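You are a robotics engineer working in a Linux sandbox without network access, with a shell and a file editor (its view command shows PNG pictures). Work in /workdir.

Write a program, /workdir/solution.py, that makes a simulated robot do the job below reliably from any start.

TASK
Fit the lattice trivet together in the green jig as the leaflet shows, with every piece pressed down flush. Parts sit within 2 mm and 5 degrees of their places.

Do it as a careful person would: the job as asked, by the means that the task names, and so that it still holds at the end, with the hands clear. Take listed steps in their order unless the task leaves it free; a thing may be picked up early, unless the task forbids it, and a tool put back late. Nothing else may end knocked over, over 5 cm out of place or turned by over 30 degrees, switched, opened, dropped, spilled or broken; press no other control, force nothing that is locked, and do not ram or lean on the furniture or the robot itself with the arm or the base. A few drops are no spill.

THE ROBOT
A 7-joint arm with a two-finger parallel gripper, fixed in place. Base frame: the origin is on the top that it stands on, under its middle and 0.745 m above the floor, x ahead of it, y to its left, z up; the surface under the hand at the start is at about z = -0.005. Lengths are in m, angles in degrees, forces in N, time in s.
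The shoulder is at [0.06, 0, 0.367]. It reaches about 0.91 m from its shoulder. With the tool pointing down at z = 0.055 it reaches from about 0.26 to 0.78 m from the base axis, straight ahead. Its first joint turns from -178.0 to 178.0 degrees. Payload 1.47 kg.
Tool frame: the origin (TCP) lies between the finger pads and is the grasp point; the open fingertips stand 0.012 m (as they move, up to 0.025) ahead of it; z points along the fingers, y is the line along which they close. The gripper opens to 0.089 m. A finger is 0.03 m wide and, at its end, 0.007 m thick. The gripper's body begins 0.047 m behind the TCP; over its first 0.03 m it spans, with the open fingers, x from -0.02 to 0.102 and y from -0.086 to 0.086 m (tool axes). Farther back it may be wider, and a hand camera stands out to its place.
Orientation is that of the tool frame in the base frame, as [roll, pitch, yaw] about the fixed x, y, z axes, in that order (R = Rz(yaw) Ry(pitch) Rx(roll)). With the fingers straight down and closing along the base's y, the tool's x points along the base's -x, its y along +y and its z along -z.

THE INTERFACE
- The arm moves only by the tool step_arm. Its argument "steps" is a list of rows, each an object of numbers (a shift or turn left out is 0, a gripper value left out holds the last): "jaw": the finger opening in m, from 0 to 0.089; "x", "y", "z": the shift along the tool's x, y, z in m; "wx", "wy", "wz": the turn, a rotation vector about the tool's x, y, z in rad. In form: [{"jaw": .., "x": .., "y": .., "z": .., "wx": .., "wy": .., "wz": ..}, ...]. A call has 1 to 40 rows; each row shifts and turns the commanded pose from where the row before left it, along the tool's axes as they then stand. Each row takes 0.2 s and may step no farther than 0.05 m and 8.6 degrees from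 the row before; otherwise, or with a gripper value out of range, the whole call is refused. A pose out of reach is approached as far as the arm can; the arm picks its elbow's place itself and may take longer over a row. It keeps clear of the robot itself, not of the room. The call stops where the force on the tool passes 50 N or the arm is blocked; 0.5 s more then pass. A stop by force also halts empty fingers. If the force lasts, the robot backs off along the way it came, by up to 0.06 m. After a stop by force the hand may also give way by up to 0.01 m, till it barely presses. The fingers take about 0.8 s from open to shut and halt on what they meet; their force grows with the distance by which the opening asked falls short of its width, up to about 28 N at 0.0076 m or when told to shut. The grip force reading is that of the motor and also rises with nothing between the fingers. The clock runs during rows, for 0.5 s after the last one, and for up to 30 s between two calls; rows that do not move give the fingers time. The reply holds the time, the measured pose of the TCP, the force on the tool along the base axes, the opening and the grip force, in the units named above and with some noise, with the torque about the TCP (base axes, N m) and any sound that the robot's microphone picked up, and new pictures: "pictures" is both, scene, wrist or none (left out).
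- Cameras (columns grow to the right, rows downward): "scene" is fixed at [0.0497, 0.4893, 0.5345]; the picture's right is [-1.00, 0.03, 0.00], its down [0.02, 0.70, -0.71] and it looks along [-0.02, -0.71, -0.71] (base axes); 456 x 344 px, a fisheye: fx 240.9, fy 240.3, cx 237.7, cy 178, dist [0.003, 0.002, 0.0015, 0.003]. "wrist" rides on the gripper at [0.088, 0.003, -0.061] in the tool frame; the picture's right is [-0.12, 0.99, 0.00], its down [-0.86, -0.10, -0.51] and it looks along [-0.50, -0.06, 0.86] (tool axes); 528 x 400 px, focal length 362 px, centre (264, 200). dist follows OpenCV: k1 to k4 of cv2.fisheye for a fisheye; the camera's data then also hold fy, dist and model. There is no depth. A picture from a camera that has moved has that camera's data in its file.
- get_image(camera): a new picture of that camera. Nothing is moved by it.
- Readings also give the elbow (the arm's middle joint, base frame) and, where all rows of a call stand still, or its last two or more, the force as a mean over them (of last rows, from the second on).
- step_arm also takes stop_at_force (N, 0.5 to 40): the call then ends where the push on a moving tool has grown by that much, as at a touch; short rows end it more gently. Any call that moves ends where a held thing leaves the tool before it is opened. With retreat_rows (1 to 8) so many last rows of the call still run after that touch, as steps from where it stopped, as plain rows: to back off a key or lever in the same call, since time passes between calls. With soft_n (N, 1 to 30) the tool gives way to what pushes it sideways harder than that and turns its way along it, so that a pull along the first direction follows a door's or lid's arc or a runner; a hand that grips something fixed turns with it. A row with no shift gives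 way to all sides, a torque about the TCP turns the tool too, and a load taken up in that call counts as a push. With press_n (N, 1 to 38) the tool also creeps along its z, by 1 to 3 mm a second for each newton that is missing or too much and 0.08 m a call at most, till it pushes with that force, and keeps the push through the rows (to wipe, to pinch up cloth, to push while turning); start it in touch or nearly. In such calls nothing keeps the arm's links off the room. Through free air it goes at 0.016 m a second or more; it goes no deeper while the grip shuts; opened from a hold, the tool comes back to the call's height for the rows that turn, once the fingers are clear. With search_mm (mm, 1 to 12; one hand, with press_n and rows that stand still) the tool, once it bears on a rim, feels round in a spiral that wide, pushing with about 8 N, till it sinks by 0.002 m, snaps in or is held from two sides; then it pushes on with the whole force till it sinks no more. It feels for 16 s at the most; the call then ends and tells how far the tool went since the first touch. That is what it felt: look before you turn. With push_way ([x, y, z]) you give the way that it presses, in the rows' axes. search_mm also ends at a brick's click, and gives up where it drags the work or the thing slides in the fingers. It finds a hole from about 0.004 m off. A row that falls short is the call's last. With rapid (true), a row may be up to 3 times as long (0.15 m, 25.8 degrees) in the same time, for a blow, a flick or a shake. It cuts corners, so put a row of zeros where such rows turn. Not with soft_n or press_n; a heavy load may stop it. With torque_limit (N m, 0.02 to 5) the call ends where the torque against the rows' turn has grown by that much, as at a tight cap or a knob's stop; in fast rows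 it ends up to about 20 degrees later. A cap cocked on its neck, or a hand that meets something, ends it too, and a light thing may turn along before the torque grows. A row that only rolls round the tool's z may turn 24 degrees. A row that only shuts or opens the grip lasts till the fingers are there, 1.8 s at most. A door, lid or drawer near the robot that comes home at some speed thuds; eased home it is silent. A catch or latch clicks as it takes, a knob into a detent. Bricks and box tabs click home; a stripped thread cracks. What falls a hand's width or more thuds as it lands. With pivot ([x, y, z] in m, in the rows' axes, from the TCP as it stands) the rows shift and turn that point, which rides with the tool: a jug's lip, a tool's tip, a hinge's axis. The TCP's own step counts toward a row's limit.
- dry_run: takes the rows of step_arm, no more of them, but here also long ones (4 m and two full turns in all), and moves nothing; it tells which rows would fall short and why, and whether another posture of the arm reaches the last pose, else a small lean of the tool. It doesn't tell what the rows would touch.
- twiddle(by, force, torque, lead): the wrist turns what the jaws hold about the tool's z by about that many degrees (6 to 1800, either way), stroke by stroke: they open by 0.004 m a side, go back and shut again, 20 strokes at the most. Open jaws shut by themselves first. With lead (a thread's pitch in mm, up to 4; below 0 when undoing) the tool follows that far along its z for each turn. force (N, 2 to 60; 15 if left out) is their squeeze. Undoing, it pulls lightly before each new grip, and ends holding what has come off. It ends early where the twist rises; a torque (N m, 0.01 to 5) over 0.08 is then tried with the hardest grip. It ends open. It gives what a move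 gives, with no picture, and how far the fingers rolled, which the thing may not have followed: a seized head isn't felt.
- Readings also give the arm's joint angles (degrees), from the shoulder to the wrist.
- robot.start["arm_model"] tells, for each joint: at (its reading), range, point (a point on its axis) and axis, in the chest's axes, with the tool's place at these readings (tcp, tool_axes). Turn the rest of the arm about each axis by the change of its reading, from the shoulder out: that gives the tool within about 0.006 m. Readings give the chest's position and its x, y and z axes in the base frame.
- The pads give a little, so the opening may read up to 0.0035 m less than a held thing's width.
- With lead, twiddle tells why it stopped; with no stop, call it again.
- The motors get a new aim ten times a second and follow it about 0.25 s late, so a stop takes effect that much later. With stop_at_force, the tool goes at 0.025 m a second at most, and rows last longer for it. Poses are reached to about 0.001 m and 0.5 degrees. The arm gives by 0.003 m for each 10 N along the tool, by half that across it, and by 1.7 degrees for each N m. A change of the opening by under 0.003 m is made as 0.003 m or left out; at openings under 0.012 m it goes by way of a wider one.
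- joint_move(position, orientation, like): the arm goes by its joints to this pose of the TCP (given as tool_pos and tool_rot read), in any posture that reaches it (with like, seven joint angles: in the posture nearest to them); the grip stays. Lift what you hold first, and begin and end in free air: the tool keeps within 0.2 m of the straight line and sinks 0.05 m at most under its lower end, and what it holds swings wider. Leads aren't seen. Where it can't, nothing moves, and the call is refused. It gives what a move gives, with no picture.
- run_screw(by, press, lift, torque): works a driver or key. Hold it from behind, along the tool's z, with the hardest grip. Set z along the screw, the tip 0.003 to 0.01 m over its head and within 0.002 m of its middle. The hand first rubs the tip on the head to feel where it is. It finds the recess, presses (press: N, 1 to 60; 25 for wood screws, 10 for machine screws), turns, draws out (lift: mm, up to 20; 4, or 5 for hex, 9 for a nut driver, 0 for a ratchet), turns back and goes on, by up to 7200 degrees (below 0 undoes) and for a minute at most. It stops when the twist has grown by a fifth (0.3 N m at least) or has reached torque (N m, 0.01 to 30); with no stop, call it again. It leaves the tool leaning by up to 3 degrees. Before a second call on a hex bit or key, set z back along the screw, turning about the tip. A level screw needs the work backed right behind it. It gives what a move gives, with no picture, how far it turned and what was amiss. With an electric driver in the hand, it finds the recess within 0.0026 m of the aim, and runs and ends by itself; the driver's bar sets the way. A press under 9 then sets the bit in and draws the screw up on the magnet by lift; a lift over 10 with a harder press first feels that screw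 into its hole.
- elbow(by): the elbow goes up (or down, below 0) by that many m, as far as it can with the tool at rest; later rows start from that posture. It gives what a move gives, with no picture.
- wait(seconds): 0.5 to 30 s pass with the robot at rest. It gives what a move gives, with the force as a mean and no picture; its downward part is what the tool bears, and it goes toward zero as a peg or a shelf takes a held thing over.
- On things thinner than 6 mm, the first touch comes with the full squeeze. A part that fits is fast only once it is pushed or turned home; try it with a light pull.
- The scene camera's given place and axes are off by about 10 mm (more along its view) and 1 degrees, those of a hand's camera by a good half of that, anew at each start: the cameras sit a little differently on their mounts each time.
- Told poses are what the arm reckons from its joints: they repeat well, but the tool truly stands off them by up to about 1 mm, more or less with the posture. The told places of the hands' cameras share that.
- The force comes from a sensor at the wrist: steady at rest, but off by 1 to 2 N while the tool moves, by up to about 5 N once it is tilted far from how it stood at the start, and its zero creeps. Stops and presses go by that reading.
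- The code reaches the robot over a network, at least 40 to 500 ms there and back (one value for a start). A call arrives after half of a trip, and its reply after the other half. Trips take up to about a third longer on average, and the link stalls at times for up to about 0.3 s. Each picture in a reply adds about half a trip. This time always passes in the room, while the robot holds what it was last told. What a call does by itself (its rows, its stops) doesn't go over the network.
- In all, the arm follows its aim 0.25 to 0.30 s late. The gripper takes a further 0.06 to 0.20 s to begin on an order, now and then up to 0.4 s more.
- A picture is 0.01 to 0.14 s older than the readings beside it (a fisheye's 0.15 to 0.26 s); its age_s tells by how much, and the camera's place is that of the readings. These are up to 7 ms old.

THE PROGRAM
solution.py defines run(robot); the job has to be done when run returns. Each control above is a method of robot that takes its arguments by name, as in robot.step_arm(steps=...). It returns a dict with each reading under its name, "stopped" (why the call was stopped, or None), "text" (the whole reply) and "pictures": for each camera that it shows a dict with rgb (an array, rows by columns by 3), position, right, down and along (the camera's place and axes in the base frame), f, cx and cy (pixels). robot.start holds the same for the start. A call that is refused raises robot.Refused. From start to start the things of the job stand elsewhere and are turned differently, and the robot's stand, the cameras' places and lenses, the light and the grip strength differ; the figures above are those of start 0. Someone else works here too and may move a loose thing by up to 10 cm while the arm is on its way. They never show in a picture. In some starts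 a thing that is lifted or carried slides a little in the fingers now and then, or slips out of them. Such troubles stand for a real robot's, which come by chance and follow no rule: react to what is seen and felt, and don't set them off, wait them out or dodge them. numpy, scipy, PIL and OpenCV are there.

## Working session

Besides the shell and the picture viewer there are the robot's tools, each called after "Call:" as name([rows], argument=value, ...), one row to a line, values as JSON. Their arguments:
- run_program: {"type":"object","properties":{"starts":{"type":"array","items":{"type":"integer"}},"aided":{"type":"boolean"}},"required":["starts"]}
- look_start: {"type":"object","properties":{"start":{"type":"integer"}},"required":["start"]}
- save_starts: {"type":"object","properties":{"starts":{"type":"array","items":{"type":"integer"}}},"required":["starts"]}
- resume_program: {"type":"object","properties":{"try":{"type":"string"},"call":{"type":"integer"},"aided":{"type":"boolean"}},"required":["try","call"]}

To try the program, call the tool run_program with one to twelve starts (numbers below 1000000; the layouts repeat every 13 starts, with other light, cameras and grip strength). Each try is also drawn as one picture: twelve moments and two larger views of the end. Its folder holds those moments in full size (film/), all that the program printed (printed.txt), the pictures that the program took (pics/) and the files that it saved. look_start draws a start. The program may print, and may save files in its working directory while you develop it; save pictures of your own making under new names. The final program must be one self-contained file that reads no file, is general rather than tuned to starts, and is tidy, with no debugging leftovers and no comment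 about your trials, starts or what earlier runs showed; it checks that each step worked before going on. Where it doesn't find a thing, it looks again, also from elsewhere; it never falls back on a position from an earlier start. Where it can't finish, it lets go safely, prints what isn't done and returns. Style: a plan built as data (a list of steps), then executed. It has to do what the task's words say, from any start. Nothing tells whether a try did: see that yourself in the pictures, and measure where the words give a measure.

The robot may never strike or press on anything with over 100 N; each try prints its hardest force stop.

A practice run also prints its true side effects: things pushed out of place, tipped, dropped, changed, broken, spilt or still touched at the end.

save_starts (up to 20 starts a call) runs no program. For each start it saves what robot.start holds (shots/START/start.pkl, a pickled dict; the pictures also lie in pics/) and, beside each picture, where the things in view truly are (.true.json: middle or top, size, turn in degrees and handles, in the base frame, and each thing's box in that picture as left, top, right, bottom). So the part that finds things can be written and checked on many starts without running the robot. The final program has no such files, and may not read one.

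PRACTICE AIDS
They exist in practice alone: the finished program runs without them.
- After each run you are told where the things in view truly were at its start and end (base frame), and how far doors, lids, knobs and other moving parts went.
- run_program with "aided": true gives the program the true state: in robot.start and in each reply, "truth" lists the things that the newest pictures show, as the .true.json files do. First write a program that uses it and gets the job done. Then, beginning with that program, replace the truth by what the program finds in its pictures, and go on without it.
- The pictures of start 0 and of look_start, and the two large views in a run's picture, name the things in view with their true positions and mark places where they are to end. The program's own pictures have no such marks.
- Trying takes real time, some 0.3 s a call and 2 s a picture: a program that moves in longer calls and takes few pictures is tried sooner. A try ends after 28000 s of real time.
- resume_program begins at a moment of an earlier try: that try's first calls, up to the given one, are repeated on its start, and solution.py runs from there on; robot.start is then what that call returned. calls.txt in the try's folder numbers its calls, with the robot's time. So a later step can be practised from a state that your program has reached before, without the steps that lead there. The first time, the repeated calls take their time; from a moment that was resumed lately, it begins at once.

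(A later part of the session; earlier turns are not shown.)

Call:
run_program(starts=[0], aided=true)

```text
start 0: the program ran to its end; ended at 30 s after 13 calls; force stops 0; side effects: none; picture: runs/003_start0/film.png
truly, at the start (base frame, m): short trivet strip middle [0.699, -0.149, 0.014], turned -158.0 degrees; long trivet strip middle [0.712, -0.344, 0.014], turned 11.0 degrees; short trivet strip middle [0.716, -0.191, 0.014], turned -158.0 degrees; long trivet strip middle [0.72, -0.389, 0.014], turned 11.0 degrees; short trivet strip middle [0.71, -0.243, 0.014], turned -157.0 degrees; long trivet strip middle [0.729, -0.434, 0.014], turned 11.0 degrees; pale diagonal middle [0.311, -0.247, 0.014], turned -9.0 degrees; pale diagonal middle [0.303, -0.292, 0.014], turned -9.0 degrees; pale diagonal middle [0.296, -0.337, 0.014], turned -11.0 degrees; pale diagonal middle [0.289, -0.382, 0.014], turned 172.0 degrees; short strip holder middle [0.716, -0.191, 0.003], turned -158.0 degrees
truly, at the end (base frame, m): short trivet strip middle [0.699, -0.149, 0.014], turned -158.0 degrees; long trivet strip middle [0.712, -0.344, 0.014], turned 11.0 degrees; short trivet strip middle [0.716, -0.191, 0.014], turned -158.0 degrees; long trivet strip middle [0.72, -0.389, 0.014], turned 11.0 degrees; short trivet strip middle [0.71, -0.243, 0.014], turned -157.0 degrees; long trivet strip middle [0.729, -0.434, 0.014], turned 11.0 degrees; pale diagonal middle [0.311, -0.247, 0.014], turned -9.0 degrees; pale diagonal middle [0.303, -0.292, 0.014], turned -9.0 degrees; pale diagonal middle [0.296, -0.337, 0.014], turned -11.0 degrees; pale diagonal middle [0.289, -0.382, 0.014], turned 172.0 degrees; diagonal holder middle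 [0.3, -0.315, 0.003], turned 171.0 degrees; leaflet middle [0.437, -0.553, 0.118], turned -175.0 degrees; worn sleeve middle [-0.033, -0.288, 0.032], turned 146.0 degrees; drum washer middle [-0.156, -0.299, 0.117], turned -176.0 degrees
['Refused', 'start']
go [ 0.529  -0.3     0.3253] err [-0.1  -0.36  0.1 ] [-0.04 -0.    0.09] None [-65.8, 53.4, 60.1, 57.0, -27.2, 108.0, -136.4] [0.0, 0.2, -0.3] 3.2
clock: 3.2
tool_pos: [0.5289, -0.3004, 0.3254]
tool_rot: [-180.0, -25.0, 119.9]
ft_force: [0.0, 0.2, -0.3]
torque: [0.0, 0.01, 0.01]
width: 0.0888
grip_force: 0.0
joint angles: [-65.8, 53.4, 60.1, 57.0, -27.2, 108.0, -136.4]
elbow: [0.2041, -0.2101, 0.5209]
joints allow a turn about the tool's z of: [330.0, -40.0]
chest position: [-0.0, 0.0002, 0.3669]
chest axes: [[1.0, 0.0, 0.0], [0.0, 1.0, 0.0], [0.0, 0.0, 1.0]]
go [ 0.5038 -0.3266  0.3289] err [0.18 0.77 0.02] [ 0.06 -0.1  -0.09] None [-88.1, 15.8, 64.6, 111.4, -44.6, 58.3, -92.6] [-0.1, -0.4, 0.2] 5.9
go [ 0.5923 -0.4943  0.2768] err [ 0.46 -0.36 -1.57] [ 0.16  0.1  -0.09] None [-62.7, 52.7, 45.8, 64.9, -61.2, 68.6, -103.0] [0.1, -0.1, 0.1] 7.9
go [ 0.4923 -0.4943  0.2768] err [-0.34  0.14  0.13] [-0.42  0.2   0.18] None [-83.5, 38.0, 51.3, 92.5, -58.9, 57.1, -101.1] [0.1, -0.2, 0.1] 9.7
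go [ 0.3923 -0.4943  0.2768] err [ 0.36  0.24 -0.07] [ 0.06 -0.   -0.09] None [-102.6, 25.9, 56.7, 110.5, -54.5, 46.5, -106.2] [-0.2, -0.3, -0.3] 11.3
go [ 0.3923 -0.464   0.1783] err [ 0.36 -0.57  0.21] [ 0.15 -0.2   0.19] None [-99.1, 36.7, 52.4, 111.9, -57.2, 45.3, -103.3] [0.0, -0.2, 0.0] 13.0
go [ 0.4923 -0.464   0.1783] err [-0.24  0.73  0.41] [-0.07 -0.    0.1 ] None [-81.6, 46.1, 48.0, 94.3, -56.8, 53.7, -100.5] [-0.1, 0.0, 0.1] 14.7
go [ 0.5923 -0.464   0.1783] err [ 0.06 -0.07  0.21] [ 0.02  0.1  -0.29] None [-63.8, 59.4, 45.2, 67.7, -56.8, 64.5, -102.8] [0.3, -0.7, 0.0] 16.3
go [ 0.5142 -0.3327  0.1593] err [-0.15 -0.15 -0.19] [-0.07 -0.3  -0.1 ] None [-84.3, 55.4, 59.4, 92.1, -36.5, 67.4, -107.5] [0.1, 0.2, -0.1] 18.2
go [ 0.5439 -0.3158  0.1532] err [-3.28 -1.15 -0.15] [-3.71 -1.25  7.85] None [-58.6, 88.0, 93.9, 53.8, -89.0, 123.0, -175.4] [0.0, 0.1, -0.3] 21.7
go [ 0.7121 -0.3647  0.1287] err [-82.84  22.9   12.36] [  4.75  12.8  -16.46] None [-40.0, 87.5, 92.4, 20.7, -92.0, 106.8, -170.9] [-0.3, -0.3, -0.2] 23.5
go [ 0.7121 -0.1647  0.1287] err [-0.84 -1.2   0.06] [ 0.1  0.2 -0.1] None [-50.4, 90.5, 92.3, 64.4, -91.3, 92.0, -121.1] [-0.2, -0.1, -0.2] 26.5
go [ 0.2921 -0.2847  0.1287] err [-0.44  0.3  -1.04] [-0.2 -0.2 -0.1] None [-140.0, 93.6, 92.0, 143.0, -90.6, 93.8, -132.2] [0.0, 0.0, -0.1] 29.8
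```

```bash
cd /workdir; ls -R runs/003_start0 | head -70; cat runs/003_start0/calls.txt | cut -c1-200; cat > dev/mont.py <<'EOF'
import sys,cv2,numpy as np
out=sys.argv[1]; cols=int(sys.argv[2]); sc=float(sys.argv[3])
ims=[cv2.imread(f) for f in sys.argv[4:]]
ims=[cv2.resize(i,None,fx=sc,fy=sc,interpolation=cv2.INTER_CUBIC if sc>=1 else cv2.INTER_AREA) for i in ims]
h=max(i.shape[0] for i in ims);w=max(i.shape[1] for i in ims)
rows=-(-len(ims)//cols)
M=np.zeros((rows*h,cols*w,3),np.uint8)
for k,i in enumerate(ims):
    y,x=(k//cols)*h,(k%cols)*w
    M[y:y+i.shape[0],x:x+i.shape[1]]=i
    cv2.putText(M,'/'.join(sys.argv[4+k].replace('/pics','').split('/')[-2:])[:-4],(x+3,y+12),0,0.4,(255,0,255),1)
cv2.imwrite(out,M)
EOF
python3 dev/mont.py pics/m.png 3 1.2 runs/003_start0/pics/00[2-9]*_wrist.png runs/003_start0/pics/001_wrist.png
```

```text
runs/003_start0:
calls.txt
film
film.png
log.pkl
pics
printed.txt
solution.py

runs/003_start0/film:
00_0s.png
01_6s.png
02_6s.png
03_11s.png
04_11s.png
05_16s.png
06_16s.png
07_22s.png
08_22s.png
09_30s.png
10_30s.png
11_30s.png

runs/003_start0/pics:
000_scene.json
000_scene.png
000_wrist.json
000_wrist.png
001_wrist.json
001_wrist.png
002_wrist.json
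002_wrist.png
004_wrist.json
004_wrist.png
005_wrist.json
005_wrist.png
006_wrist.json
006_wrist.png
008_wrist.json
008_wrist.png
009_wrist.json
009_wrist.png
010_wrist.json
010_wrist.png
012_wrist.json
012_wrist.png
013_wrist.json
013_wrist.png
015_wrist.json
015_wrist.png
016_wrist.json
016_wrist.png
017_wrist.json
017_wrist.png
1 3.2 s step_arm
2 5.9 s step_arm
3 7.9 s step_arm
4 9.7 s step_arm
5 11.3 s step_arm
6 13.0 s step_arm
7 14.7 s step_arm
8 16.3 s step_arm
9 18.2 s step_arm
10 21.7 s step_arm
11 23.5 s step_arm
12 26.5 s step_arm
13 29.8 s step_arm
```

View /workdir/pics/m.png

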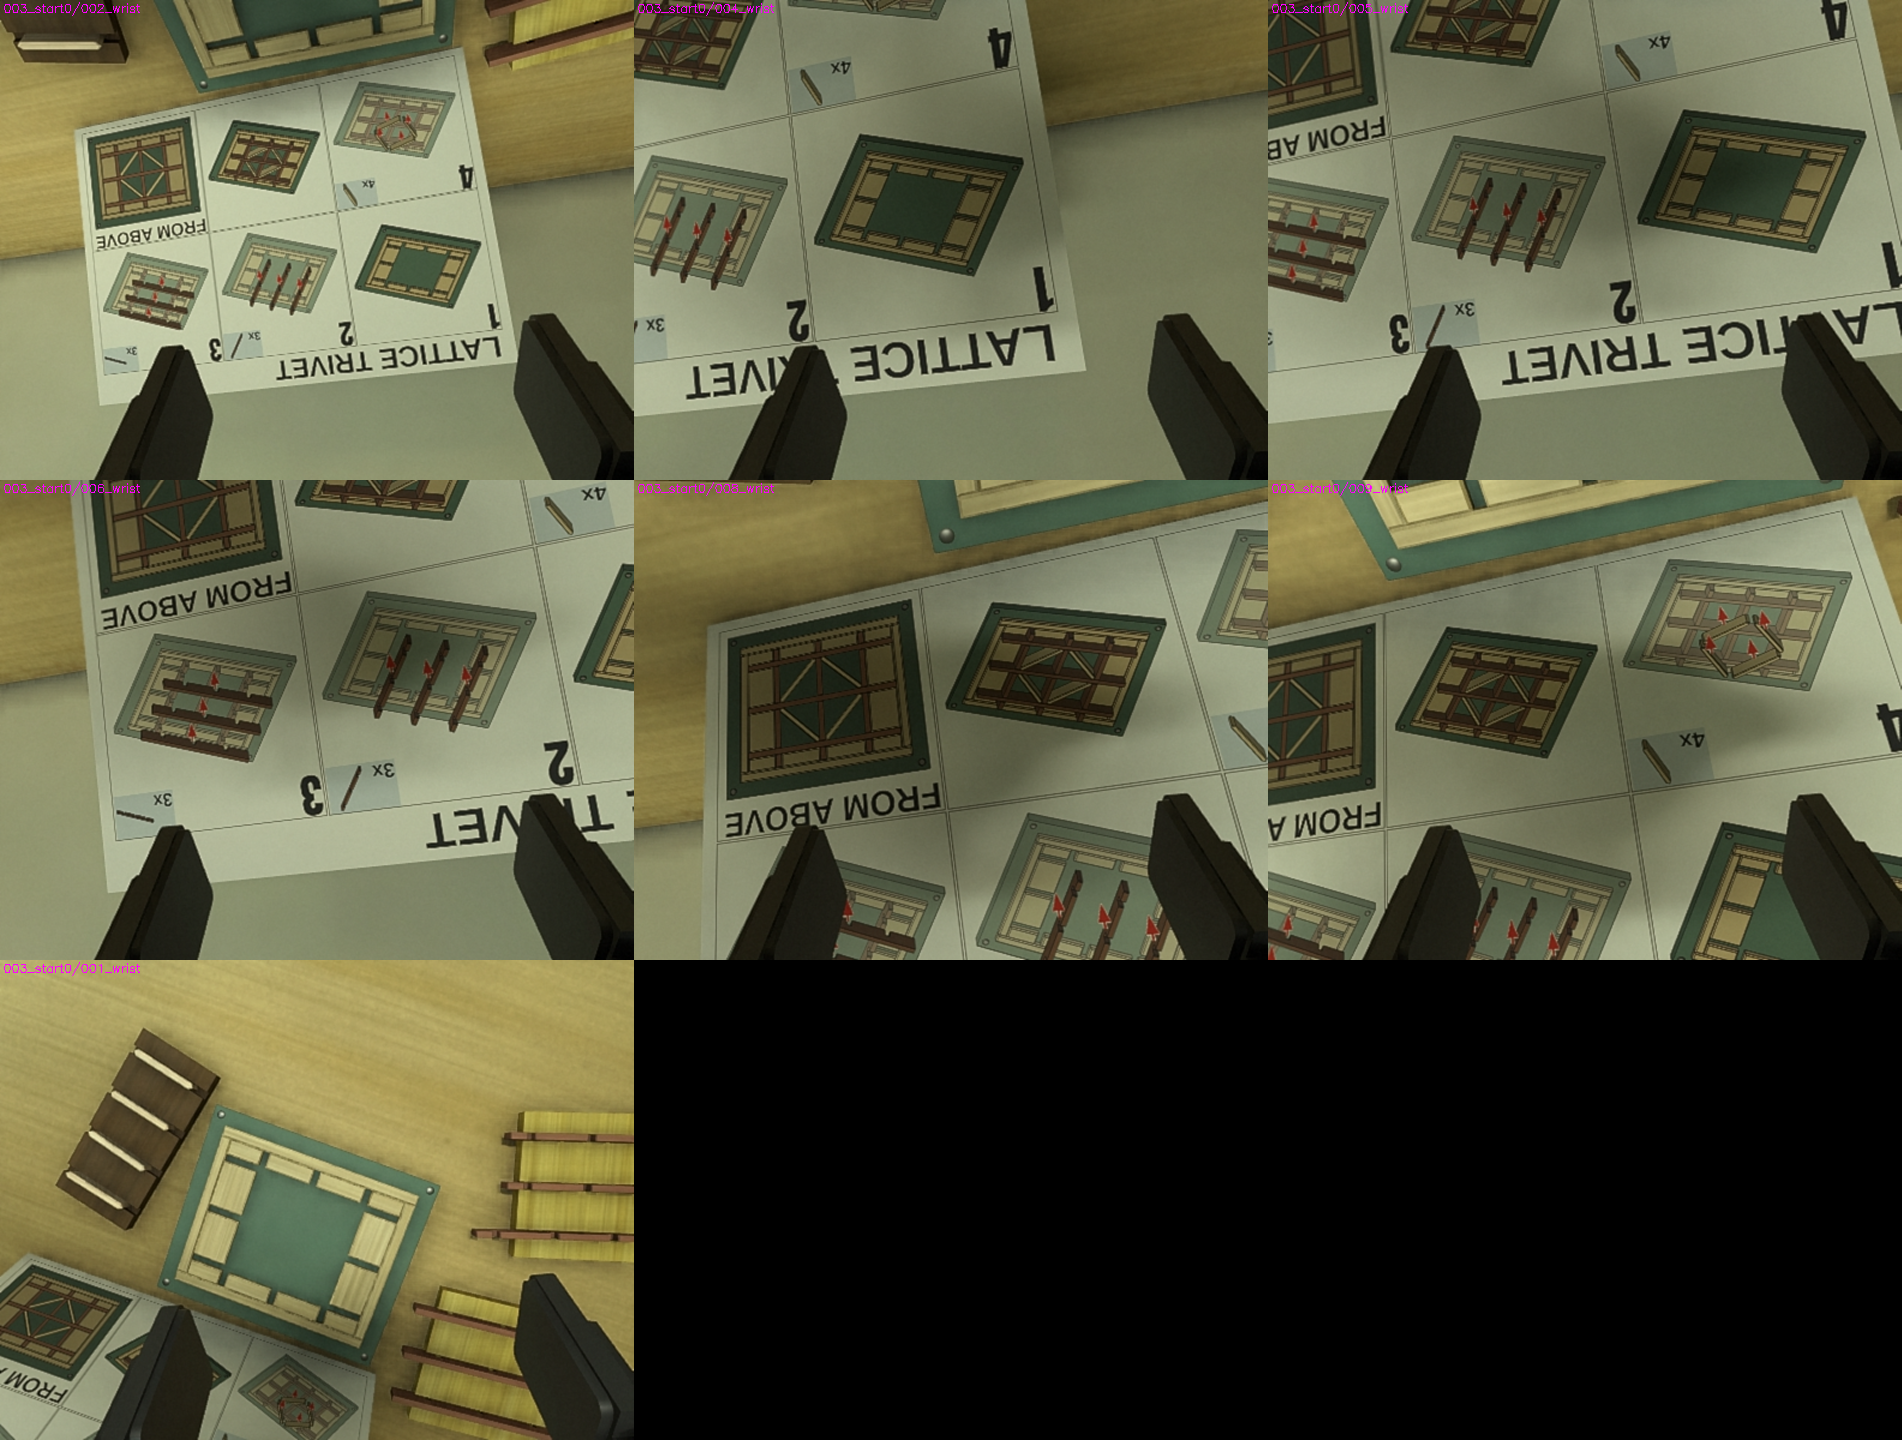

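View /workdir/runs/003_start0/film.png

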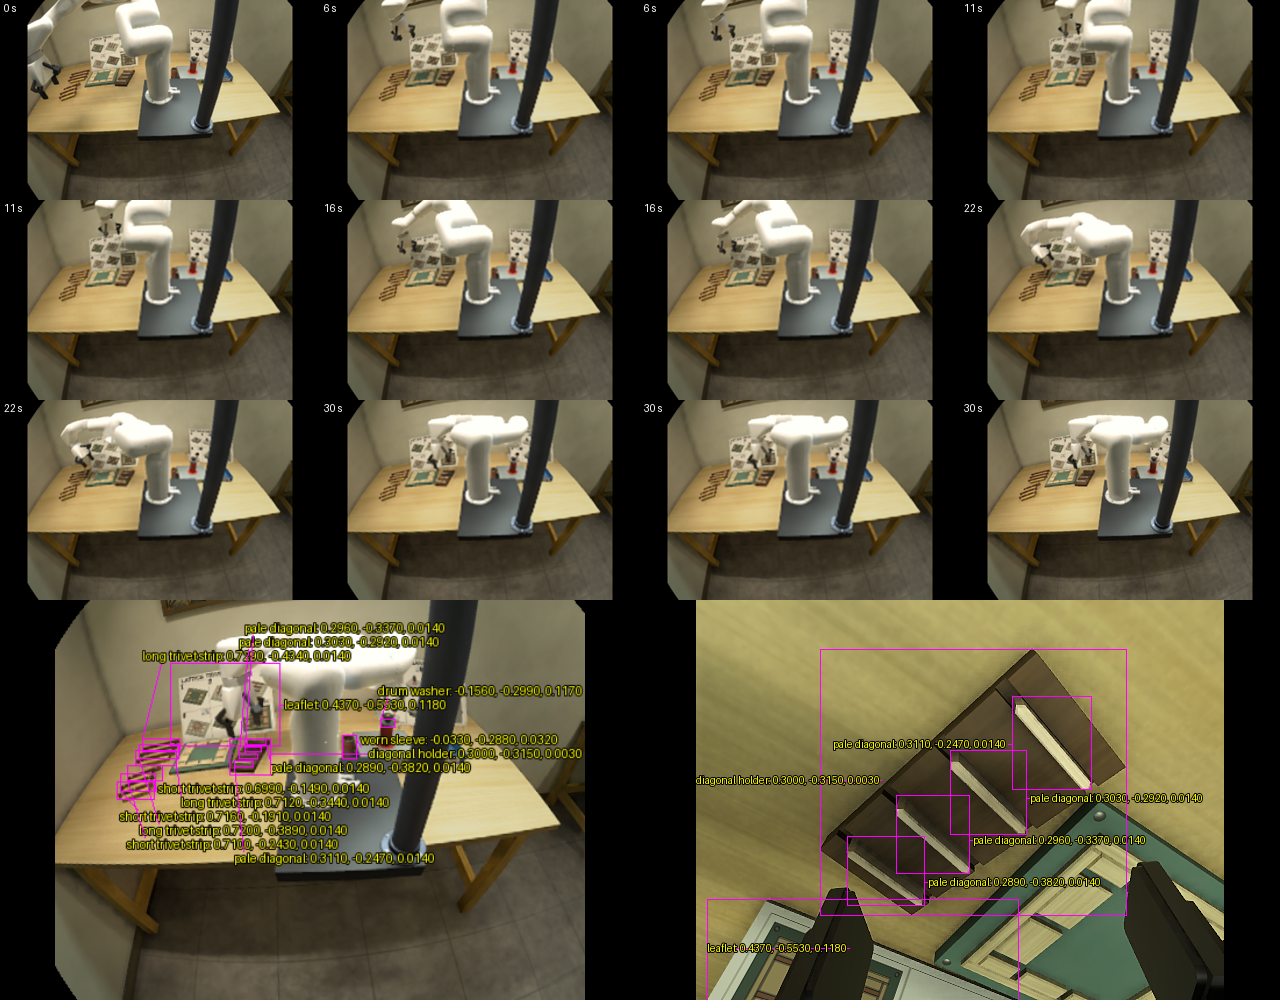

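```bash
cd /workdir; python3 dev/mont.py pics/m.png 2 1.7 runs/003_start0/pics/01[2356]_wrist.png
```

```text
(no output)
```

View /workdir/pics/m.png

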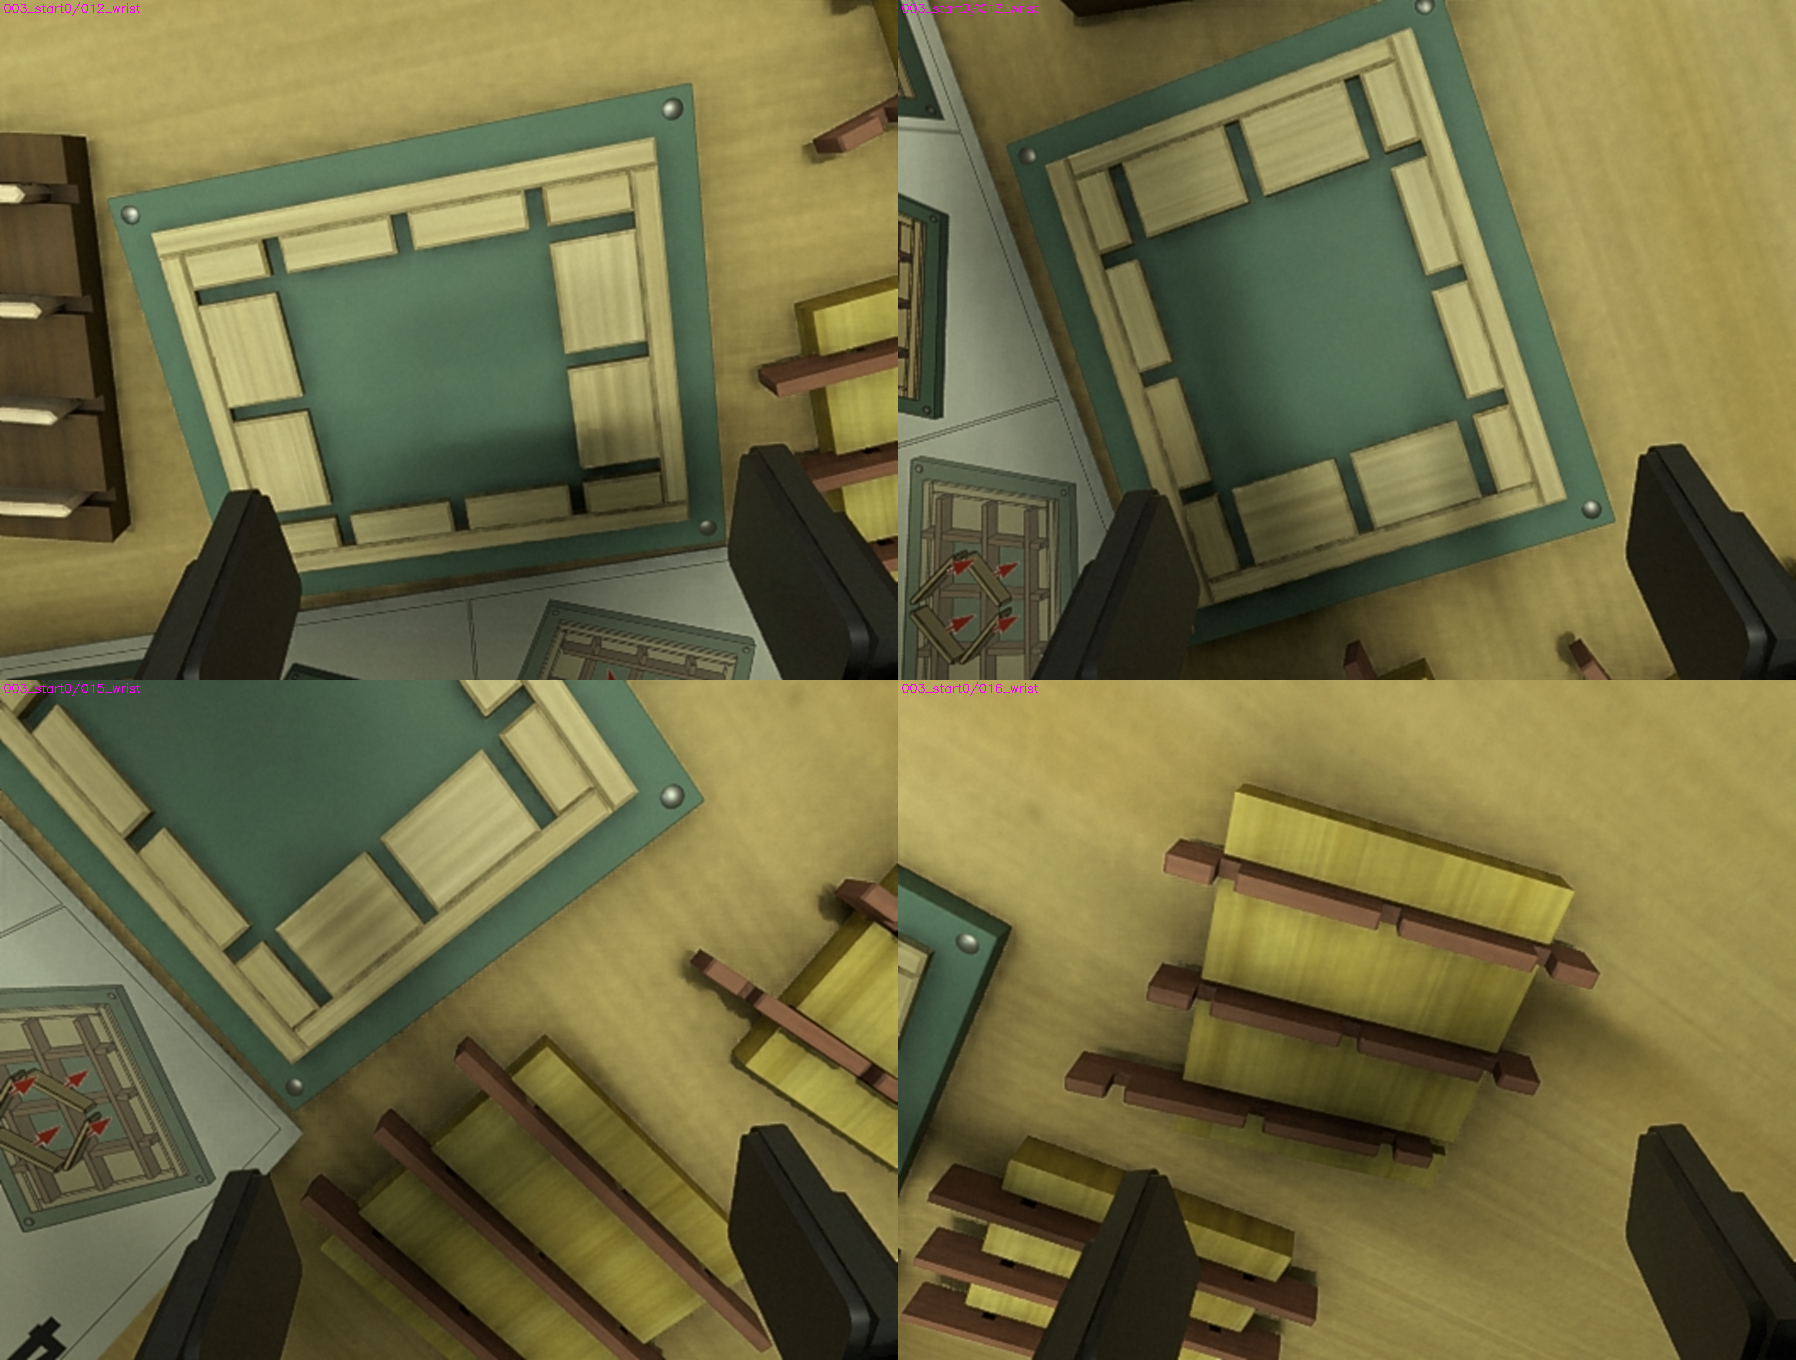

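Call:
save_starts(starts=[13,14,15,16,17,18,19,20,21,22,23,24,25,28,41,54,30,43,33,46])

```text
shots/13: start.pkl, pics/000_scene.true.json, pics/000_wrist.true.json
shots/14: start.pkl, pics/000_scene.true.json, pics/000_wrist.true.json
shots/15: start.pkl, pics/000_scene.true.json, pics/000_wrist.true.json
shots/16: start.pkl, pics/000_scene.true.json, pics/000_wrist.true.json
shots/17: start.pkl, pics/000_scene.true.json, pics/000_wrist.true.json
shots/18: start.pkl, pics/000_scene.true.json, pics/000_wrist.true.json
shots/19: start.pkl, pics/000_scene.true.json, pics/000_wrist.true.json
shots/20: start.pkl, pics/000_scene.true.json, pics/000_wrist.true.json
shots/21: start.pkl, pics/000_scene.true.json, pics/000_wrist.true.json
shots/22: start.pkl, pics/000_scene.true.json, pics/000_wrist.true.json
shots/23: start.pkl, pics/000_scene.true.json, pics/000_wrist.true.json
shots/24: start.pkl, pics/000_scene.true.json, pics/000_wrist.true.json
shots/25: start.pkl, pics/000_scene.true.json, pics/000_wrist.true.json
shots/28: start.pkl, pics/000_scene.true.json, pics/000_wrist.true.json
shots/41: start.pkl, pics/000_scene.true.json, pics/000_wrist.true.json
shots/54: start.pkl, pics/000_scene.true.json, pics/000_wrist.true.json
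shots/30: start.pkl, pics/000_scene.true.json, pics/000_wrist.true.json
shots/43: start.pkl, pics/000_scene.true.json, pics/000_wrist.true.json
shots/33: start.pkl, pics/000_scene.true.json, pics/000_wrist.true.json
shots/46: start.pkl, pics/000_scene.true.json, pics/000_wrist.true.json
```

```bash
cd /workdir; cat > dev/lay.py <<'EOF'
import json,pickle,os,numpy as np
S=sorted([int(s) for s in os.listdir('shots')],key=lambda s:(s%13,s))
for s in S:
    d=pickle.load(open(f'shots/{s}/start.pkl','rb'));P=d['pictures']
    T=json.load(open(f'shots/{s}/pics/000_scene.true.json'))['things']
    o=f"{s%13:2d} {s:3d} tool {np.round(d['tool_pos'],2)} f {P['wrist']['f']:.0f} {P['wrist']['rgb'].shape[:2]} {'dist' in P['wrist']} "
    for n in ['short trivet strip','long trivet strip','pale diagonal']:
        L=[t for t in T if t['name']==n]
        c=np.mean([t['centre'] for t in L],0)
        o+=f" {n[:4]} {c[0]:.3f},{c[1]:.3f},{c[2]:.3f} {L[0]['yaw']:.0f} L{L[0]['size'][0]} t{max(t['tilt'] for t in L)}"
        if n[0]=='l':
            a=np.radians(L[0]['yaw']); o+=' perp %.3f'%max(abs((t['centre'][0]-.06)*np.sin(a)-t['centre'][1]*np.cos(a)) for t in L)
    print(o)
EOF
python3 dev/lay.py
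```

```text
 0   0 tool [0.53 0.1  0.25] f 362 (400, 528) False  shor 0.708,-0.194,0.014 -158 L0.142 t0 long 0.720,-0.389,0.014 11 L0.179 t0 perp 0.554 pale 0.300,-0.315,0.014 -9 L0.066 t0
 0  13 tool [0.45 0.06 0.34] f 336 (400, 528) False  shor 0.708,-0.194,0.014 -158 L0.142 t0 long 0.720,-0.389,0.014 11 L0.179 t0 perp 0.554 pale 0.300,-0.315,0.014 -9 L0.066 t0
 1   1 tool [ 0.46 -0.03  0.3 ] f 309 (400, 528) False  shor 0.638,-0.204,0.012 166 L0.143 t0 long 0.717,-0.474,0.012 -33 L0.18 t0 perp 0.086 pale 0.251,-0.218,0.012 -10 L0.066 t0
 1  14 tool [0.46 0.06 0.28] f 337 (400, 528) False  shor 0.638,-0.204,0.012 166 L0.143 t0 long 0.717,-0.474,0.012 -33 L0.18 t0 perp 0.086 pale 0.251,-0.218,0.012 -10 L0.066 t0
 2   2 tool [ 0.26 -0.36  0.24] f 366 (400, 528) False  shor 0.691,-0.249,0.014 180 L0.143 t0 long 0.638,-0.504,0.014 21 L0.179 t0 perp 0.724 pale 0.187,-0.330,0.014 21 L0.066 t0
 2  15 tool [ 0.4  -0.32  0.25] f 307 (400, 528) False  shor 0.691,-0.249,0.014 180 L0.143 t0 long 0.638,-0.504,0.014 21 L0.179 t0 perp 0.724 pale 0.187,-0.330,0.014 21 L0.066 t0
 2  28 tool [ 0.45 -0.16  0.29] f 313 (400, 528) False  shor 0.691,-0.249,0.014 180 L0.143 t0 long 0.638,-0.504,0.014 21 L0.179 t0 perp 0.724 pale 0.187,-0.330,0.014 21 L0.066 t0
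 2  41 tool [ 0.49 -0.22  0.27] f 297 (400, 528) False  shor 0.691,-0.249,0.014 180 L0.143 t0 long 0.638,-0.504,0.014 21 L0.179 t0 perp 0.724 pale 0.187,-0.330,0.014 21 L0.066 t0
 2  54 tool [ 0.51 -0.17  0.28] f 341 (400, 528) False  shor 0.691,-0.249,0.014 180 L0.143 t0 long 0.638,-0.504,0.014 21 L0.179 t0 perp 0.724 pale 0.187,-0.330,0.014 21 L0.066 t0
 3   3 tool [ 0.43 -0.16  0.34] f 305 (400, 528) False  shor 0.588,-0.160,0.018 164 L0.136 t0 long 0.683,-0.458,0.018 6 L0.172 t0 perp 0.565 pale 0.206,-0.351,0.018 -47 L0.063 t0
 3  16 tool [0.46 0.04 0.3 ] f 345 (400, 528) False  shor 0.588,-0.160,0.018 164 L0.136 t0 long 0.683,-0.458,0.018 6 L0.172 t0 perp 0.565 pale 0.222,-0.336,0.018 -47 L0.063 t0
 4   4 tool [0.32 0.39 0.24] f 366 (400, 528) False  shor 0.205,0.623,0.017 -76 L0.134 t0 long 0.448,0.668,0.017 77 L0.169 t0 perp 0.271 pale 0.251,0.192,0.017 76 L0.062 t0
 4  17 tool [0.12 0.4  0.31] f 327 (400, 528) False  shor 0.205,0.623,0.017 -76 L0.134 t0 long 0.448,0.668,0.017 77 L0.169 t0 perp 0.271 pale 0.251,0.192,0.017 76 L0.062 t0
 4  30 tool [0.25 0.34 0.28] f 313 (400, 528) False  shor 0.205,0.623,0.017 -76 L0.134 t0 long 0.448,0.668,0.017 77 L0.169 t0 perp 0.271 pale 0.251,0.192,0.017 76 L0.062 t0
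 4  43 tool [0.43 0.19 0.3 ] f 355 (400, 528) False  shor 0.205,0.623,0.017 -76 L0.134 t0 long 0.448,0.668,0.017 77 L0.169 t0 perp 0.272 pale 0.251,0.192,0.017 76 L0.062 t0
 5   5 tool [0.43 0.06 0.33] f 367 (400, 528) False  shor 0.615,-0.128,0.014 -157 L0.133 t0 long 0.732,-0.311,0.014 3 L0.167 t0 perp 0.389 pale 0.244,-0.302,0.014 -4 L0.061 t0
 5  18 tool [0.38 0.13 0.24] f 293 (400, 528) False  shor 0.615,-0.128,0.014 -157 L0.133 t0 long 0.732,-0.311,0.014 3 L0.167 t0 perp 0.389 pale 0.242,-0.323,0.014 -4 L0.061 t0
 6   6 tool [ 0.51 -0.02  0.24] f 362 (400, 528) False  shor 0.609,-0.282,0.012 -161 L0.147 t0 long 0.648,-0.528,0.012 -9 L0.185 t0 perp 0.477 pale 0.179,-0.348,0.012 171 L0.068 t0
 6  19 tool [0.4  0.02 0.34] f 326 (400, 528) False  shor 0.609,-0.282,0.012 -161 L0.147 t0 long 0.648,-0.528,0.012 -9 L0.185 t0 perp 0.477 pale 0.179,-0.348,0.012 171 L0.068 t0
 7   7 tool [0.37 0.14 0.3 ] f 326 (400, 528) False  shor 0.578,0.355,0.011 -171 L0.13 t0 long 0.826,0.163,0.011 14 L0.164 t0 perp 0.070 pale 0.355,0.070,0.011 36 L0.06 t0
 7  20 tool [ 0.46 -0.07  0.28] f 332 (400, 528) False  shor 0.578,0.355,0.011 -171 L0.13 t0 long 0.826,0.163,0.011 14 L0.164 t0 perp 0.070 pale 0.355,0.070,0.011 36 L0.06 t0
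 7  33 tool [0.25 0.39 0.25] f 332 (400, 528) False  shor 0.578,0.355,0.011 -171 L0.13 t0 long 0.826,0.162,0.011 14 L0.164 t0 perp 0.070 pale 0.355,0.070,0.011 36 L0.06 t0
 7  46 tool [0.18 0.38 0.33] f 304 (400, 528) False  shor 0.578,0.355,0.011 -171 L0.13 t0 long 0.826,0.162,0.011 14 L0.164 t0 perp 0.070 pale 0.355,0.070,0.011 36 L0.06 t0
 8   8 tool [ 0.42 -0.15  0.31] f 362 (400, 528) False  shor 0.718,-0.078,0.014 171 L0.137 t0 long 0.767,-0.315,0.014 -11 L0.173 t0 perp 0.218 pale 0.261,-0.177,0.014 -14 L0.063 t0
 8  21 tool [ 0.46 -0.07  0.3 ] f 332 (400, 528) False  shor 0.718,-0.078,0.014 171 L0.137 t0 long 0.767,-0.315,0.014 -11 L0.173 t0 perp 0.218 pale 0.266,-0.156,0.014 -14 L0.063 t0
 9   9 tool [ 0.33 -0.17  0.3 ] f 361 (400, 528) False  shor 0.683,-0.161,0.014 168 L0.133 t0 long 0.692,-0.415,0.014 -9 L0.167 t0 perp 0.355 pale 0.247,-0.228,0.014 -38 L0.061 t0
 9  22 tool [ 0.4  -0.27  0.34] f 364 (400, 528) False  shor 0.683,-0.161,0.014 168 L0.133 t0 long 0.692,-0.415,0.014 -9 L0.167 t0 perp 0.355 pale 0.208,-0.279,0.014 -38 L0.061 t0
10  10 tool [ 0.2  -0.33  0.28] f 362 (400, 528) False  shor 0.635,-0.129,0.016 -150 L0.144 t0 long 0.759,-0.387,0.016 -6 L0.18 t0 perp 0.358 pale 0.312,-0.184,0.016 -4 L0.066 t0
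10  23 tool [0.46 0.06 0.27] f 309 (400, 528) False  shor 0.635,-0.129,0.016 -150 L0.144 t0 long 0.759,-0.387,0.016 -6 L0.18 t0 perp 0.358 pale 0.312,-0.184,0.016 -4 L0.066 t0
11  11 tool [ 0.37 -0.3   0.26] f 321 (400, 528) False  shor 0.672,-0.082,0.015 161 L0.143 t0 long 0.748,-0.355,0.015 20 L0.18 t0 perp 0.615 pale 0.272,-0.349,0.015 7 L0.066 t0
11  24 tool [ 0.29 -0.28  0.3 ] f 354 (400, 528) False  shor 0.672,-0.082,0.015 161 L0.143 t0 long 0.748,-0.355,0.015 20 L0.18 t0 perp 0.615 pale 0.272,-0.349,0.015 7 L0.066 t0
12  12 tool [ 0.31 -0.43  0.27] f 334 (400, 528) False  shor 0.731,-0.039,0.013 162 L0.139 t0 long 0.756,-0.257,0.013 17 L0.174 t0 perp 0.493 pale 0.267,-0.204,0.013 -9 L0.064 t0
12  25 tool [ 0.44 -0.14  0.33] f 361 (400, 528) False  shor 0.731,-0.039,0.013 162 L0.139 t0 long 0.756,-0.257,0.013 17 L0.174 t0 perp 0.494 pale 0.274,-0.160,0.013 -9 L0.064 t0
```

```bash
cd /workdir; cat > dev/r1.py <<'EOF'
import pickle,numpy as np,cv2
L=pickle.load(open('runs/003_start0/log.pkl','rb'))
print(L[0].keys()); print([t['name'] for t in L[0]['truth']])
def proj(w,P):
    d=P-w['position'];z=d@w['along']
    return np.stack([w['cx']+w['f']*(d@w['right'])/z,w['cy']+w['f']*(d@w['down'])/z],-1)
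out=[]
for i in (0,9):
    w=L[i]['pictures']['wrist']
    a=np.radians(5.0)
    u,v=np.meshgrid(np.arange(-450,450)*0.0003,-np.arange(-400,400)*0.0003)
    P=np.stack([0.487+u*np.cos(a)-v*np.sin(a),-0.348+u*np.sin(a)+v*np.cos(a),0*u+0.012],-1)
    m=proj(w,P).astype(np.float32)
    out.append(cv2.remap(w['rgb'],m,None,cv2.INTER_CUBIC))
cv2.imwrite('pics/m.png',np.hstack(out)[:,:,::-1])
print(w['position'],w['right'])
EOF
python3 dev/r1.py
```

```text
dict_keys(['stopped', 'text', 'clock', 'tool_pos', 'tool_rot', 'ft_force', 'torque', 'width', 'grip_force', 'joint angles', 'elbow', "joints allow a turn about the tool's z of", 'chest position', 'chest axes', 'truth', 'pictures'])
['short trivet strip', 'long trivet strip', 'short trivet strip', 'long trivet strip', 'short trivet strip', 'long trivet strip', 'pale diagonal', 'pale diagonal', 'pale diagonal', 'pale diagonal', 'leaflet', 'long strip holder', 'short strip holder', 'diagonal holder']
[ 0.4935 -0.3068  0.2484] [ 0.2516  0.9652 -0.0705]
```

View /workdir/pics/m.png

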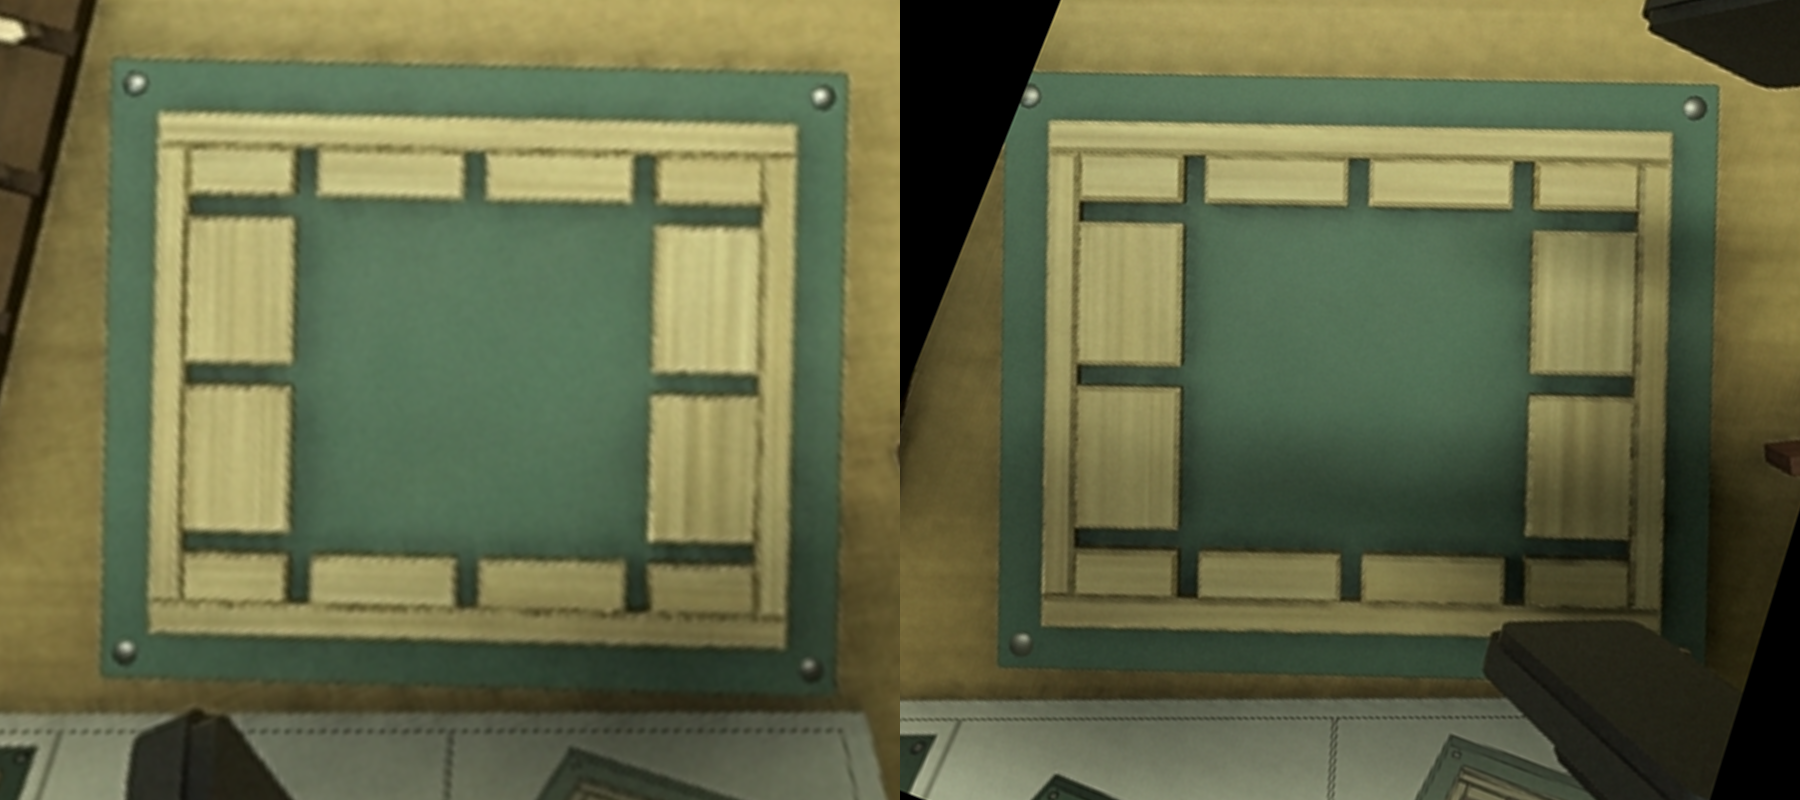

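```bash
cd /workdir; cat > dev/coarse.py <<'EOF'
def proj(w,P):
    d=P-w['position'];z=d@w['along'];x=d@w['right'];y=d@w['down']
    if w.get('model')=='fisheye':
        r=np.hypot(x,y)+1e-9;t=np.arctan2(r,z);k=w['dist']
        g=t*(1+k[0]*t**2+k[1]*t**4+k[2]*t**6+k[3]*t**8)/r
    else: g=1/np.maximum(z,1e-4)
    return np.stack([w['cx']+w['f']*x*g,w['cy']+w.get('fy',w['f'])*y*g],-1)
def find_jig(w,cell=0.004):
    xs=np.arange(-0.5,1.0,cell);ys=np.arange(-0.9,0.9,cell)
    X,Y=np.meshgrid(xs,ys)
    m=proj(w,np.stack([X,Y,0*X+0.005],-1)).astype(np.float32)
    rgb=cv2.GaussianBlur(w['rgb'].astype(np.float32),(0,0),0.8)+8
    g=np.log(rgb[...,1]/rgb[...,0])
    top=cv2.remap(g,m,None,cv2.INTER_LINEAR,borderMode=cv2.BORDER_REPLICATE)
    ok=cv2.remap(np.ones_like(g),m,None,cv2.INTER_NEAREST)>0
    top[~ok]=np.median(top[ok]) if ok.any() else 0
    top+=np.random.default_rng(0).normal(0,0.03,top.shape).astype(np.float32)
    best=(-1,)
    n=int(0.175/cell);u,v=np.meshgrid(np.arange(-n,n+1)*cell,np.arange(-n,n+1)*cell)
    for s in (0.9,0.97,1.04):
      for a in np.radians(np.arange(0,180,5)):
        x=np.abs(u*np.cos(a)+v*np.sin(a))/s;y=np.abs(-u*np.sin(a)+v*np.cos(a))/s
        inside=lambda p,q:(x<p)&(y<q)
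        T=(inside(.116,.097)&~inside(.1005,.082)|inside(.056,.056)).astype(np.float32)
        M=inside(.128,.109).astype(np.float32)
        T=(T-T.sum()/M.sum())*M
        num=cv2.filter2D(top,-1,T);s1=cv2.filter2D(top,-1,M);s2=cv2.filter2D(top*top,-1,M)
        c=num/np.sqrt((s2-s1*s1/M.sum())*(T*T).sum())
        j=np.unravel_index(c.argmax(),c.shape)
        if c[j]>best[0]: best=(float(c[j]),X[j],Y[j],np.degrees(a),s)
    return best
EOF
cat > dev/t1.py <<'EOF'
exec(open('dev/base.py').read());exec(open('dev/coarse.py').read())
import os,time
for s in sorted([int(s) for s in os.listdir('shots')],key=lambda s:(s%13,s)):
    d=pickle.load(open(f'shots/{s}/start.pkl','rb'));P=d['pictures'];t=time.time()
    print(s%13,s,np.round(find_jig(P['scene']),3),np.round(find_jig(P['wrist']),3),round(time.time()-t,1))
EOF
python3 -c "
import numpy as np; np.set_printoptions(suppress=True); exec(open('dev/t1.py').read())"
```

```text
0 0 [ 0.635  0.5   -0.348  5.     1.04 ] [ 0.361  0.888 -0.148 75.     0.9  ] 4.3
0 13 [ 0.585  0.524 -0.384  5.     1.04 ] [ 0.393  0.512 -0.276 95.     0.9  ] 4.2
1 1 [  0.62    0.42   -0.348 175.      0.97 ] [ 0.355  0.82  -0.336 60.     1.04 ] 4.2
1 14 [  0.514   0.428  -0.404 175.      1.04 ] [ 0.278  0.904 -0.288 65.     0.9  ] 4.2
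2 2 [  0.672   0.452  -0.456 175.      1.04 ] [  0.801   0.432  -0.416 175.      1.04 ] 4.3
2 15 [  0.55    0.42   -0.424 175.      0.97 ] [  0.816   0.424  -0.424 175.      1.04 ] 4.3
2 28 [  0.658   0.42   -0.428 175.      1.04 ] [  0.617   0.432  -0.412 175.      0.97 ] 4.0
2 41 [  0.302   0.44   -0.42  175.      0.9  ] [  0.501   0.428  -0.428 175.      1.04 ] 3.8
2 54 [  0.306   0.068   0.292 175.      0.97 ] [  0.358   0.504  -0.376 170.      0.9  ] 3.8
3 3 [ 0.64   0.488 -0.436  0.     1.04 ] [ 0.802  0.464 -0.396  0.     0.97 ] 3.7
3 16 [ 0.792  0.488 -0.384  0.     1.04 ] [ 0.404  0.88  -0.216 80.     1.04 ] 3.8
4 4 [ 0.813  0.38   0.404 90.     0.97 ] [ 0.861  0.364  0.408 85.     0.97 ] 3.7
4 17 [ 0.794  0.344  0.396 85.     0.97 ] [ 0.789  0.368  0.408 85.     0.97 ] 3.7
4 30 [ 0.829  0.368  0.392 85.     0.97 ] [ 0.744  0.364  0.404 85.     0.97 ] 3.6
4 43 [ 0.806  0.384  0.404 90.     0.97 ] [ 0.363  0.368  0.4   90.     0.9  ] 3.5
5 5 [ 0.486 -0.324  0.244 10.     1.04 ] [  0.335   0.94    0.272 100.      1.04 ] 3.4
5 18 [ 0.778  0.508 -0.32   5.     0.97 ] [0.34  0.832 0.288 5.    1.04 ] 3.3
6 6 [  0.848   0.356  -0.376 175.      1.04 ] [ 0.34   0.996 -0.088  5.     0.9  ] 3.3
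6 19 [  0.328   0.38   -0.384 175.      1.04 ] [ 0.335  0.996 -0.1    5.     0.9  ] 3.3
7 7 [ 0.739  0.62   0.072 40.     0.97 ] [ 0.797  0.624  0.068 40.     0.97 ] 3.4
7 20 [ 0.766  0.612  0.068 40.     0.9  ] [ 0.825  0.62   0.064 40.     0.9  ] 3.6
7 33 [ 0.735  0.624  0.072 40.     0.9  ] [ 0.56   0.612  0.076 40.     0.9  ] 3.7
7 46 [ 0.702  0.604  0.108 40.     0.9  ] [  0.438   0.112   0.108 170.      1.04 ] 3.8
8 8 [ 0.649  0.5   -0.28   5.     0.97 ] [ 0.786  0.524 -0.312  5.     0.97 ] 4.0
8 21 [  0.293   0.788   0.46  125.      0.9  ] [ 0.723  0.516 -0.308  5.     0.97 ] 3.9
9 9 [ 0.652  0.476 -0.348  0.     0.97 ] [ 0.846  0.46  -0.384  0.     0.97 ] 3.8
9 22 [ 0.811  0.472 -0.372  0.     0.97 ] [ 0.835  0.46  -0.38   0.     0.97 ] 3.5
10 10 [ 0.611  0.508 -0.372  0.     1.04 ] [ 0.727  0.484 -0.352  0.     1.04 ] 3.5
10 23 [ 0.612  0.52  -0.372  5.     0.97 ] [  0.327   0.908   0.492 120.      1.04 ] 3.2
11 11 [ 0.703  0.508 -0.352  5.     1.04 ] [ 0.816  0.504 -0.324  5.     1.04 ] 3.3
11 24 [ 0.719  0.496 -0.324  5.     1.04 ] [ 0.761  0.5   -0.328  5.     0.97 ] 3.3
12 12 [ 0.108  0.996 -0.9   35.     0.97 ] [ 0.75   0.512 -0.248  5.     1.04 ] 3.3
12 25 [ 0.666  0.516 -0.268  5.     1.04 ] [ 0.849  0.5   -0.24   5.     0.97 ] 3.1
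```

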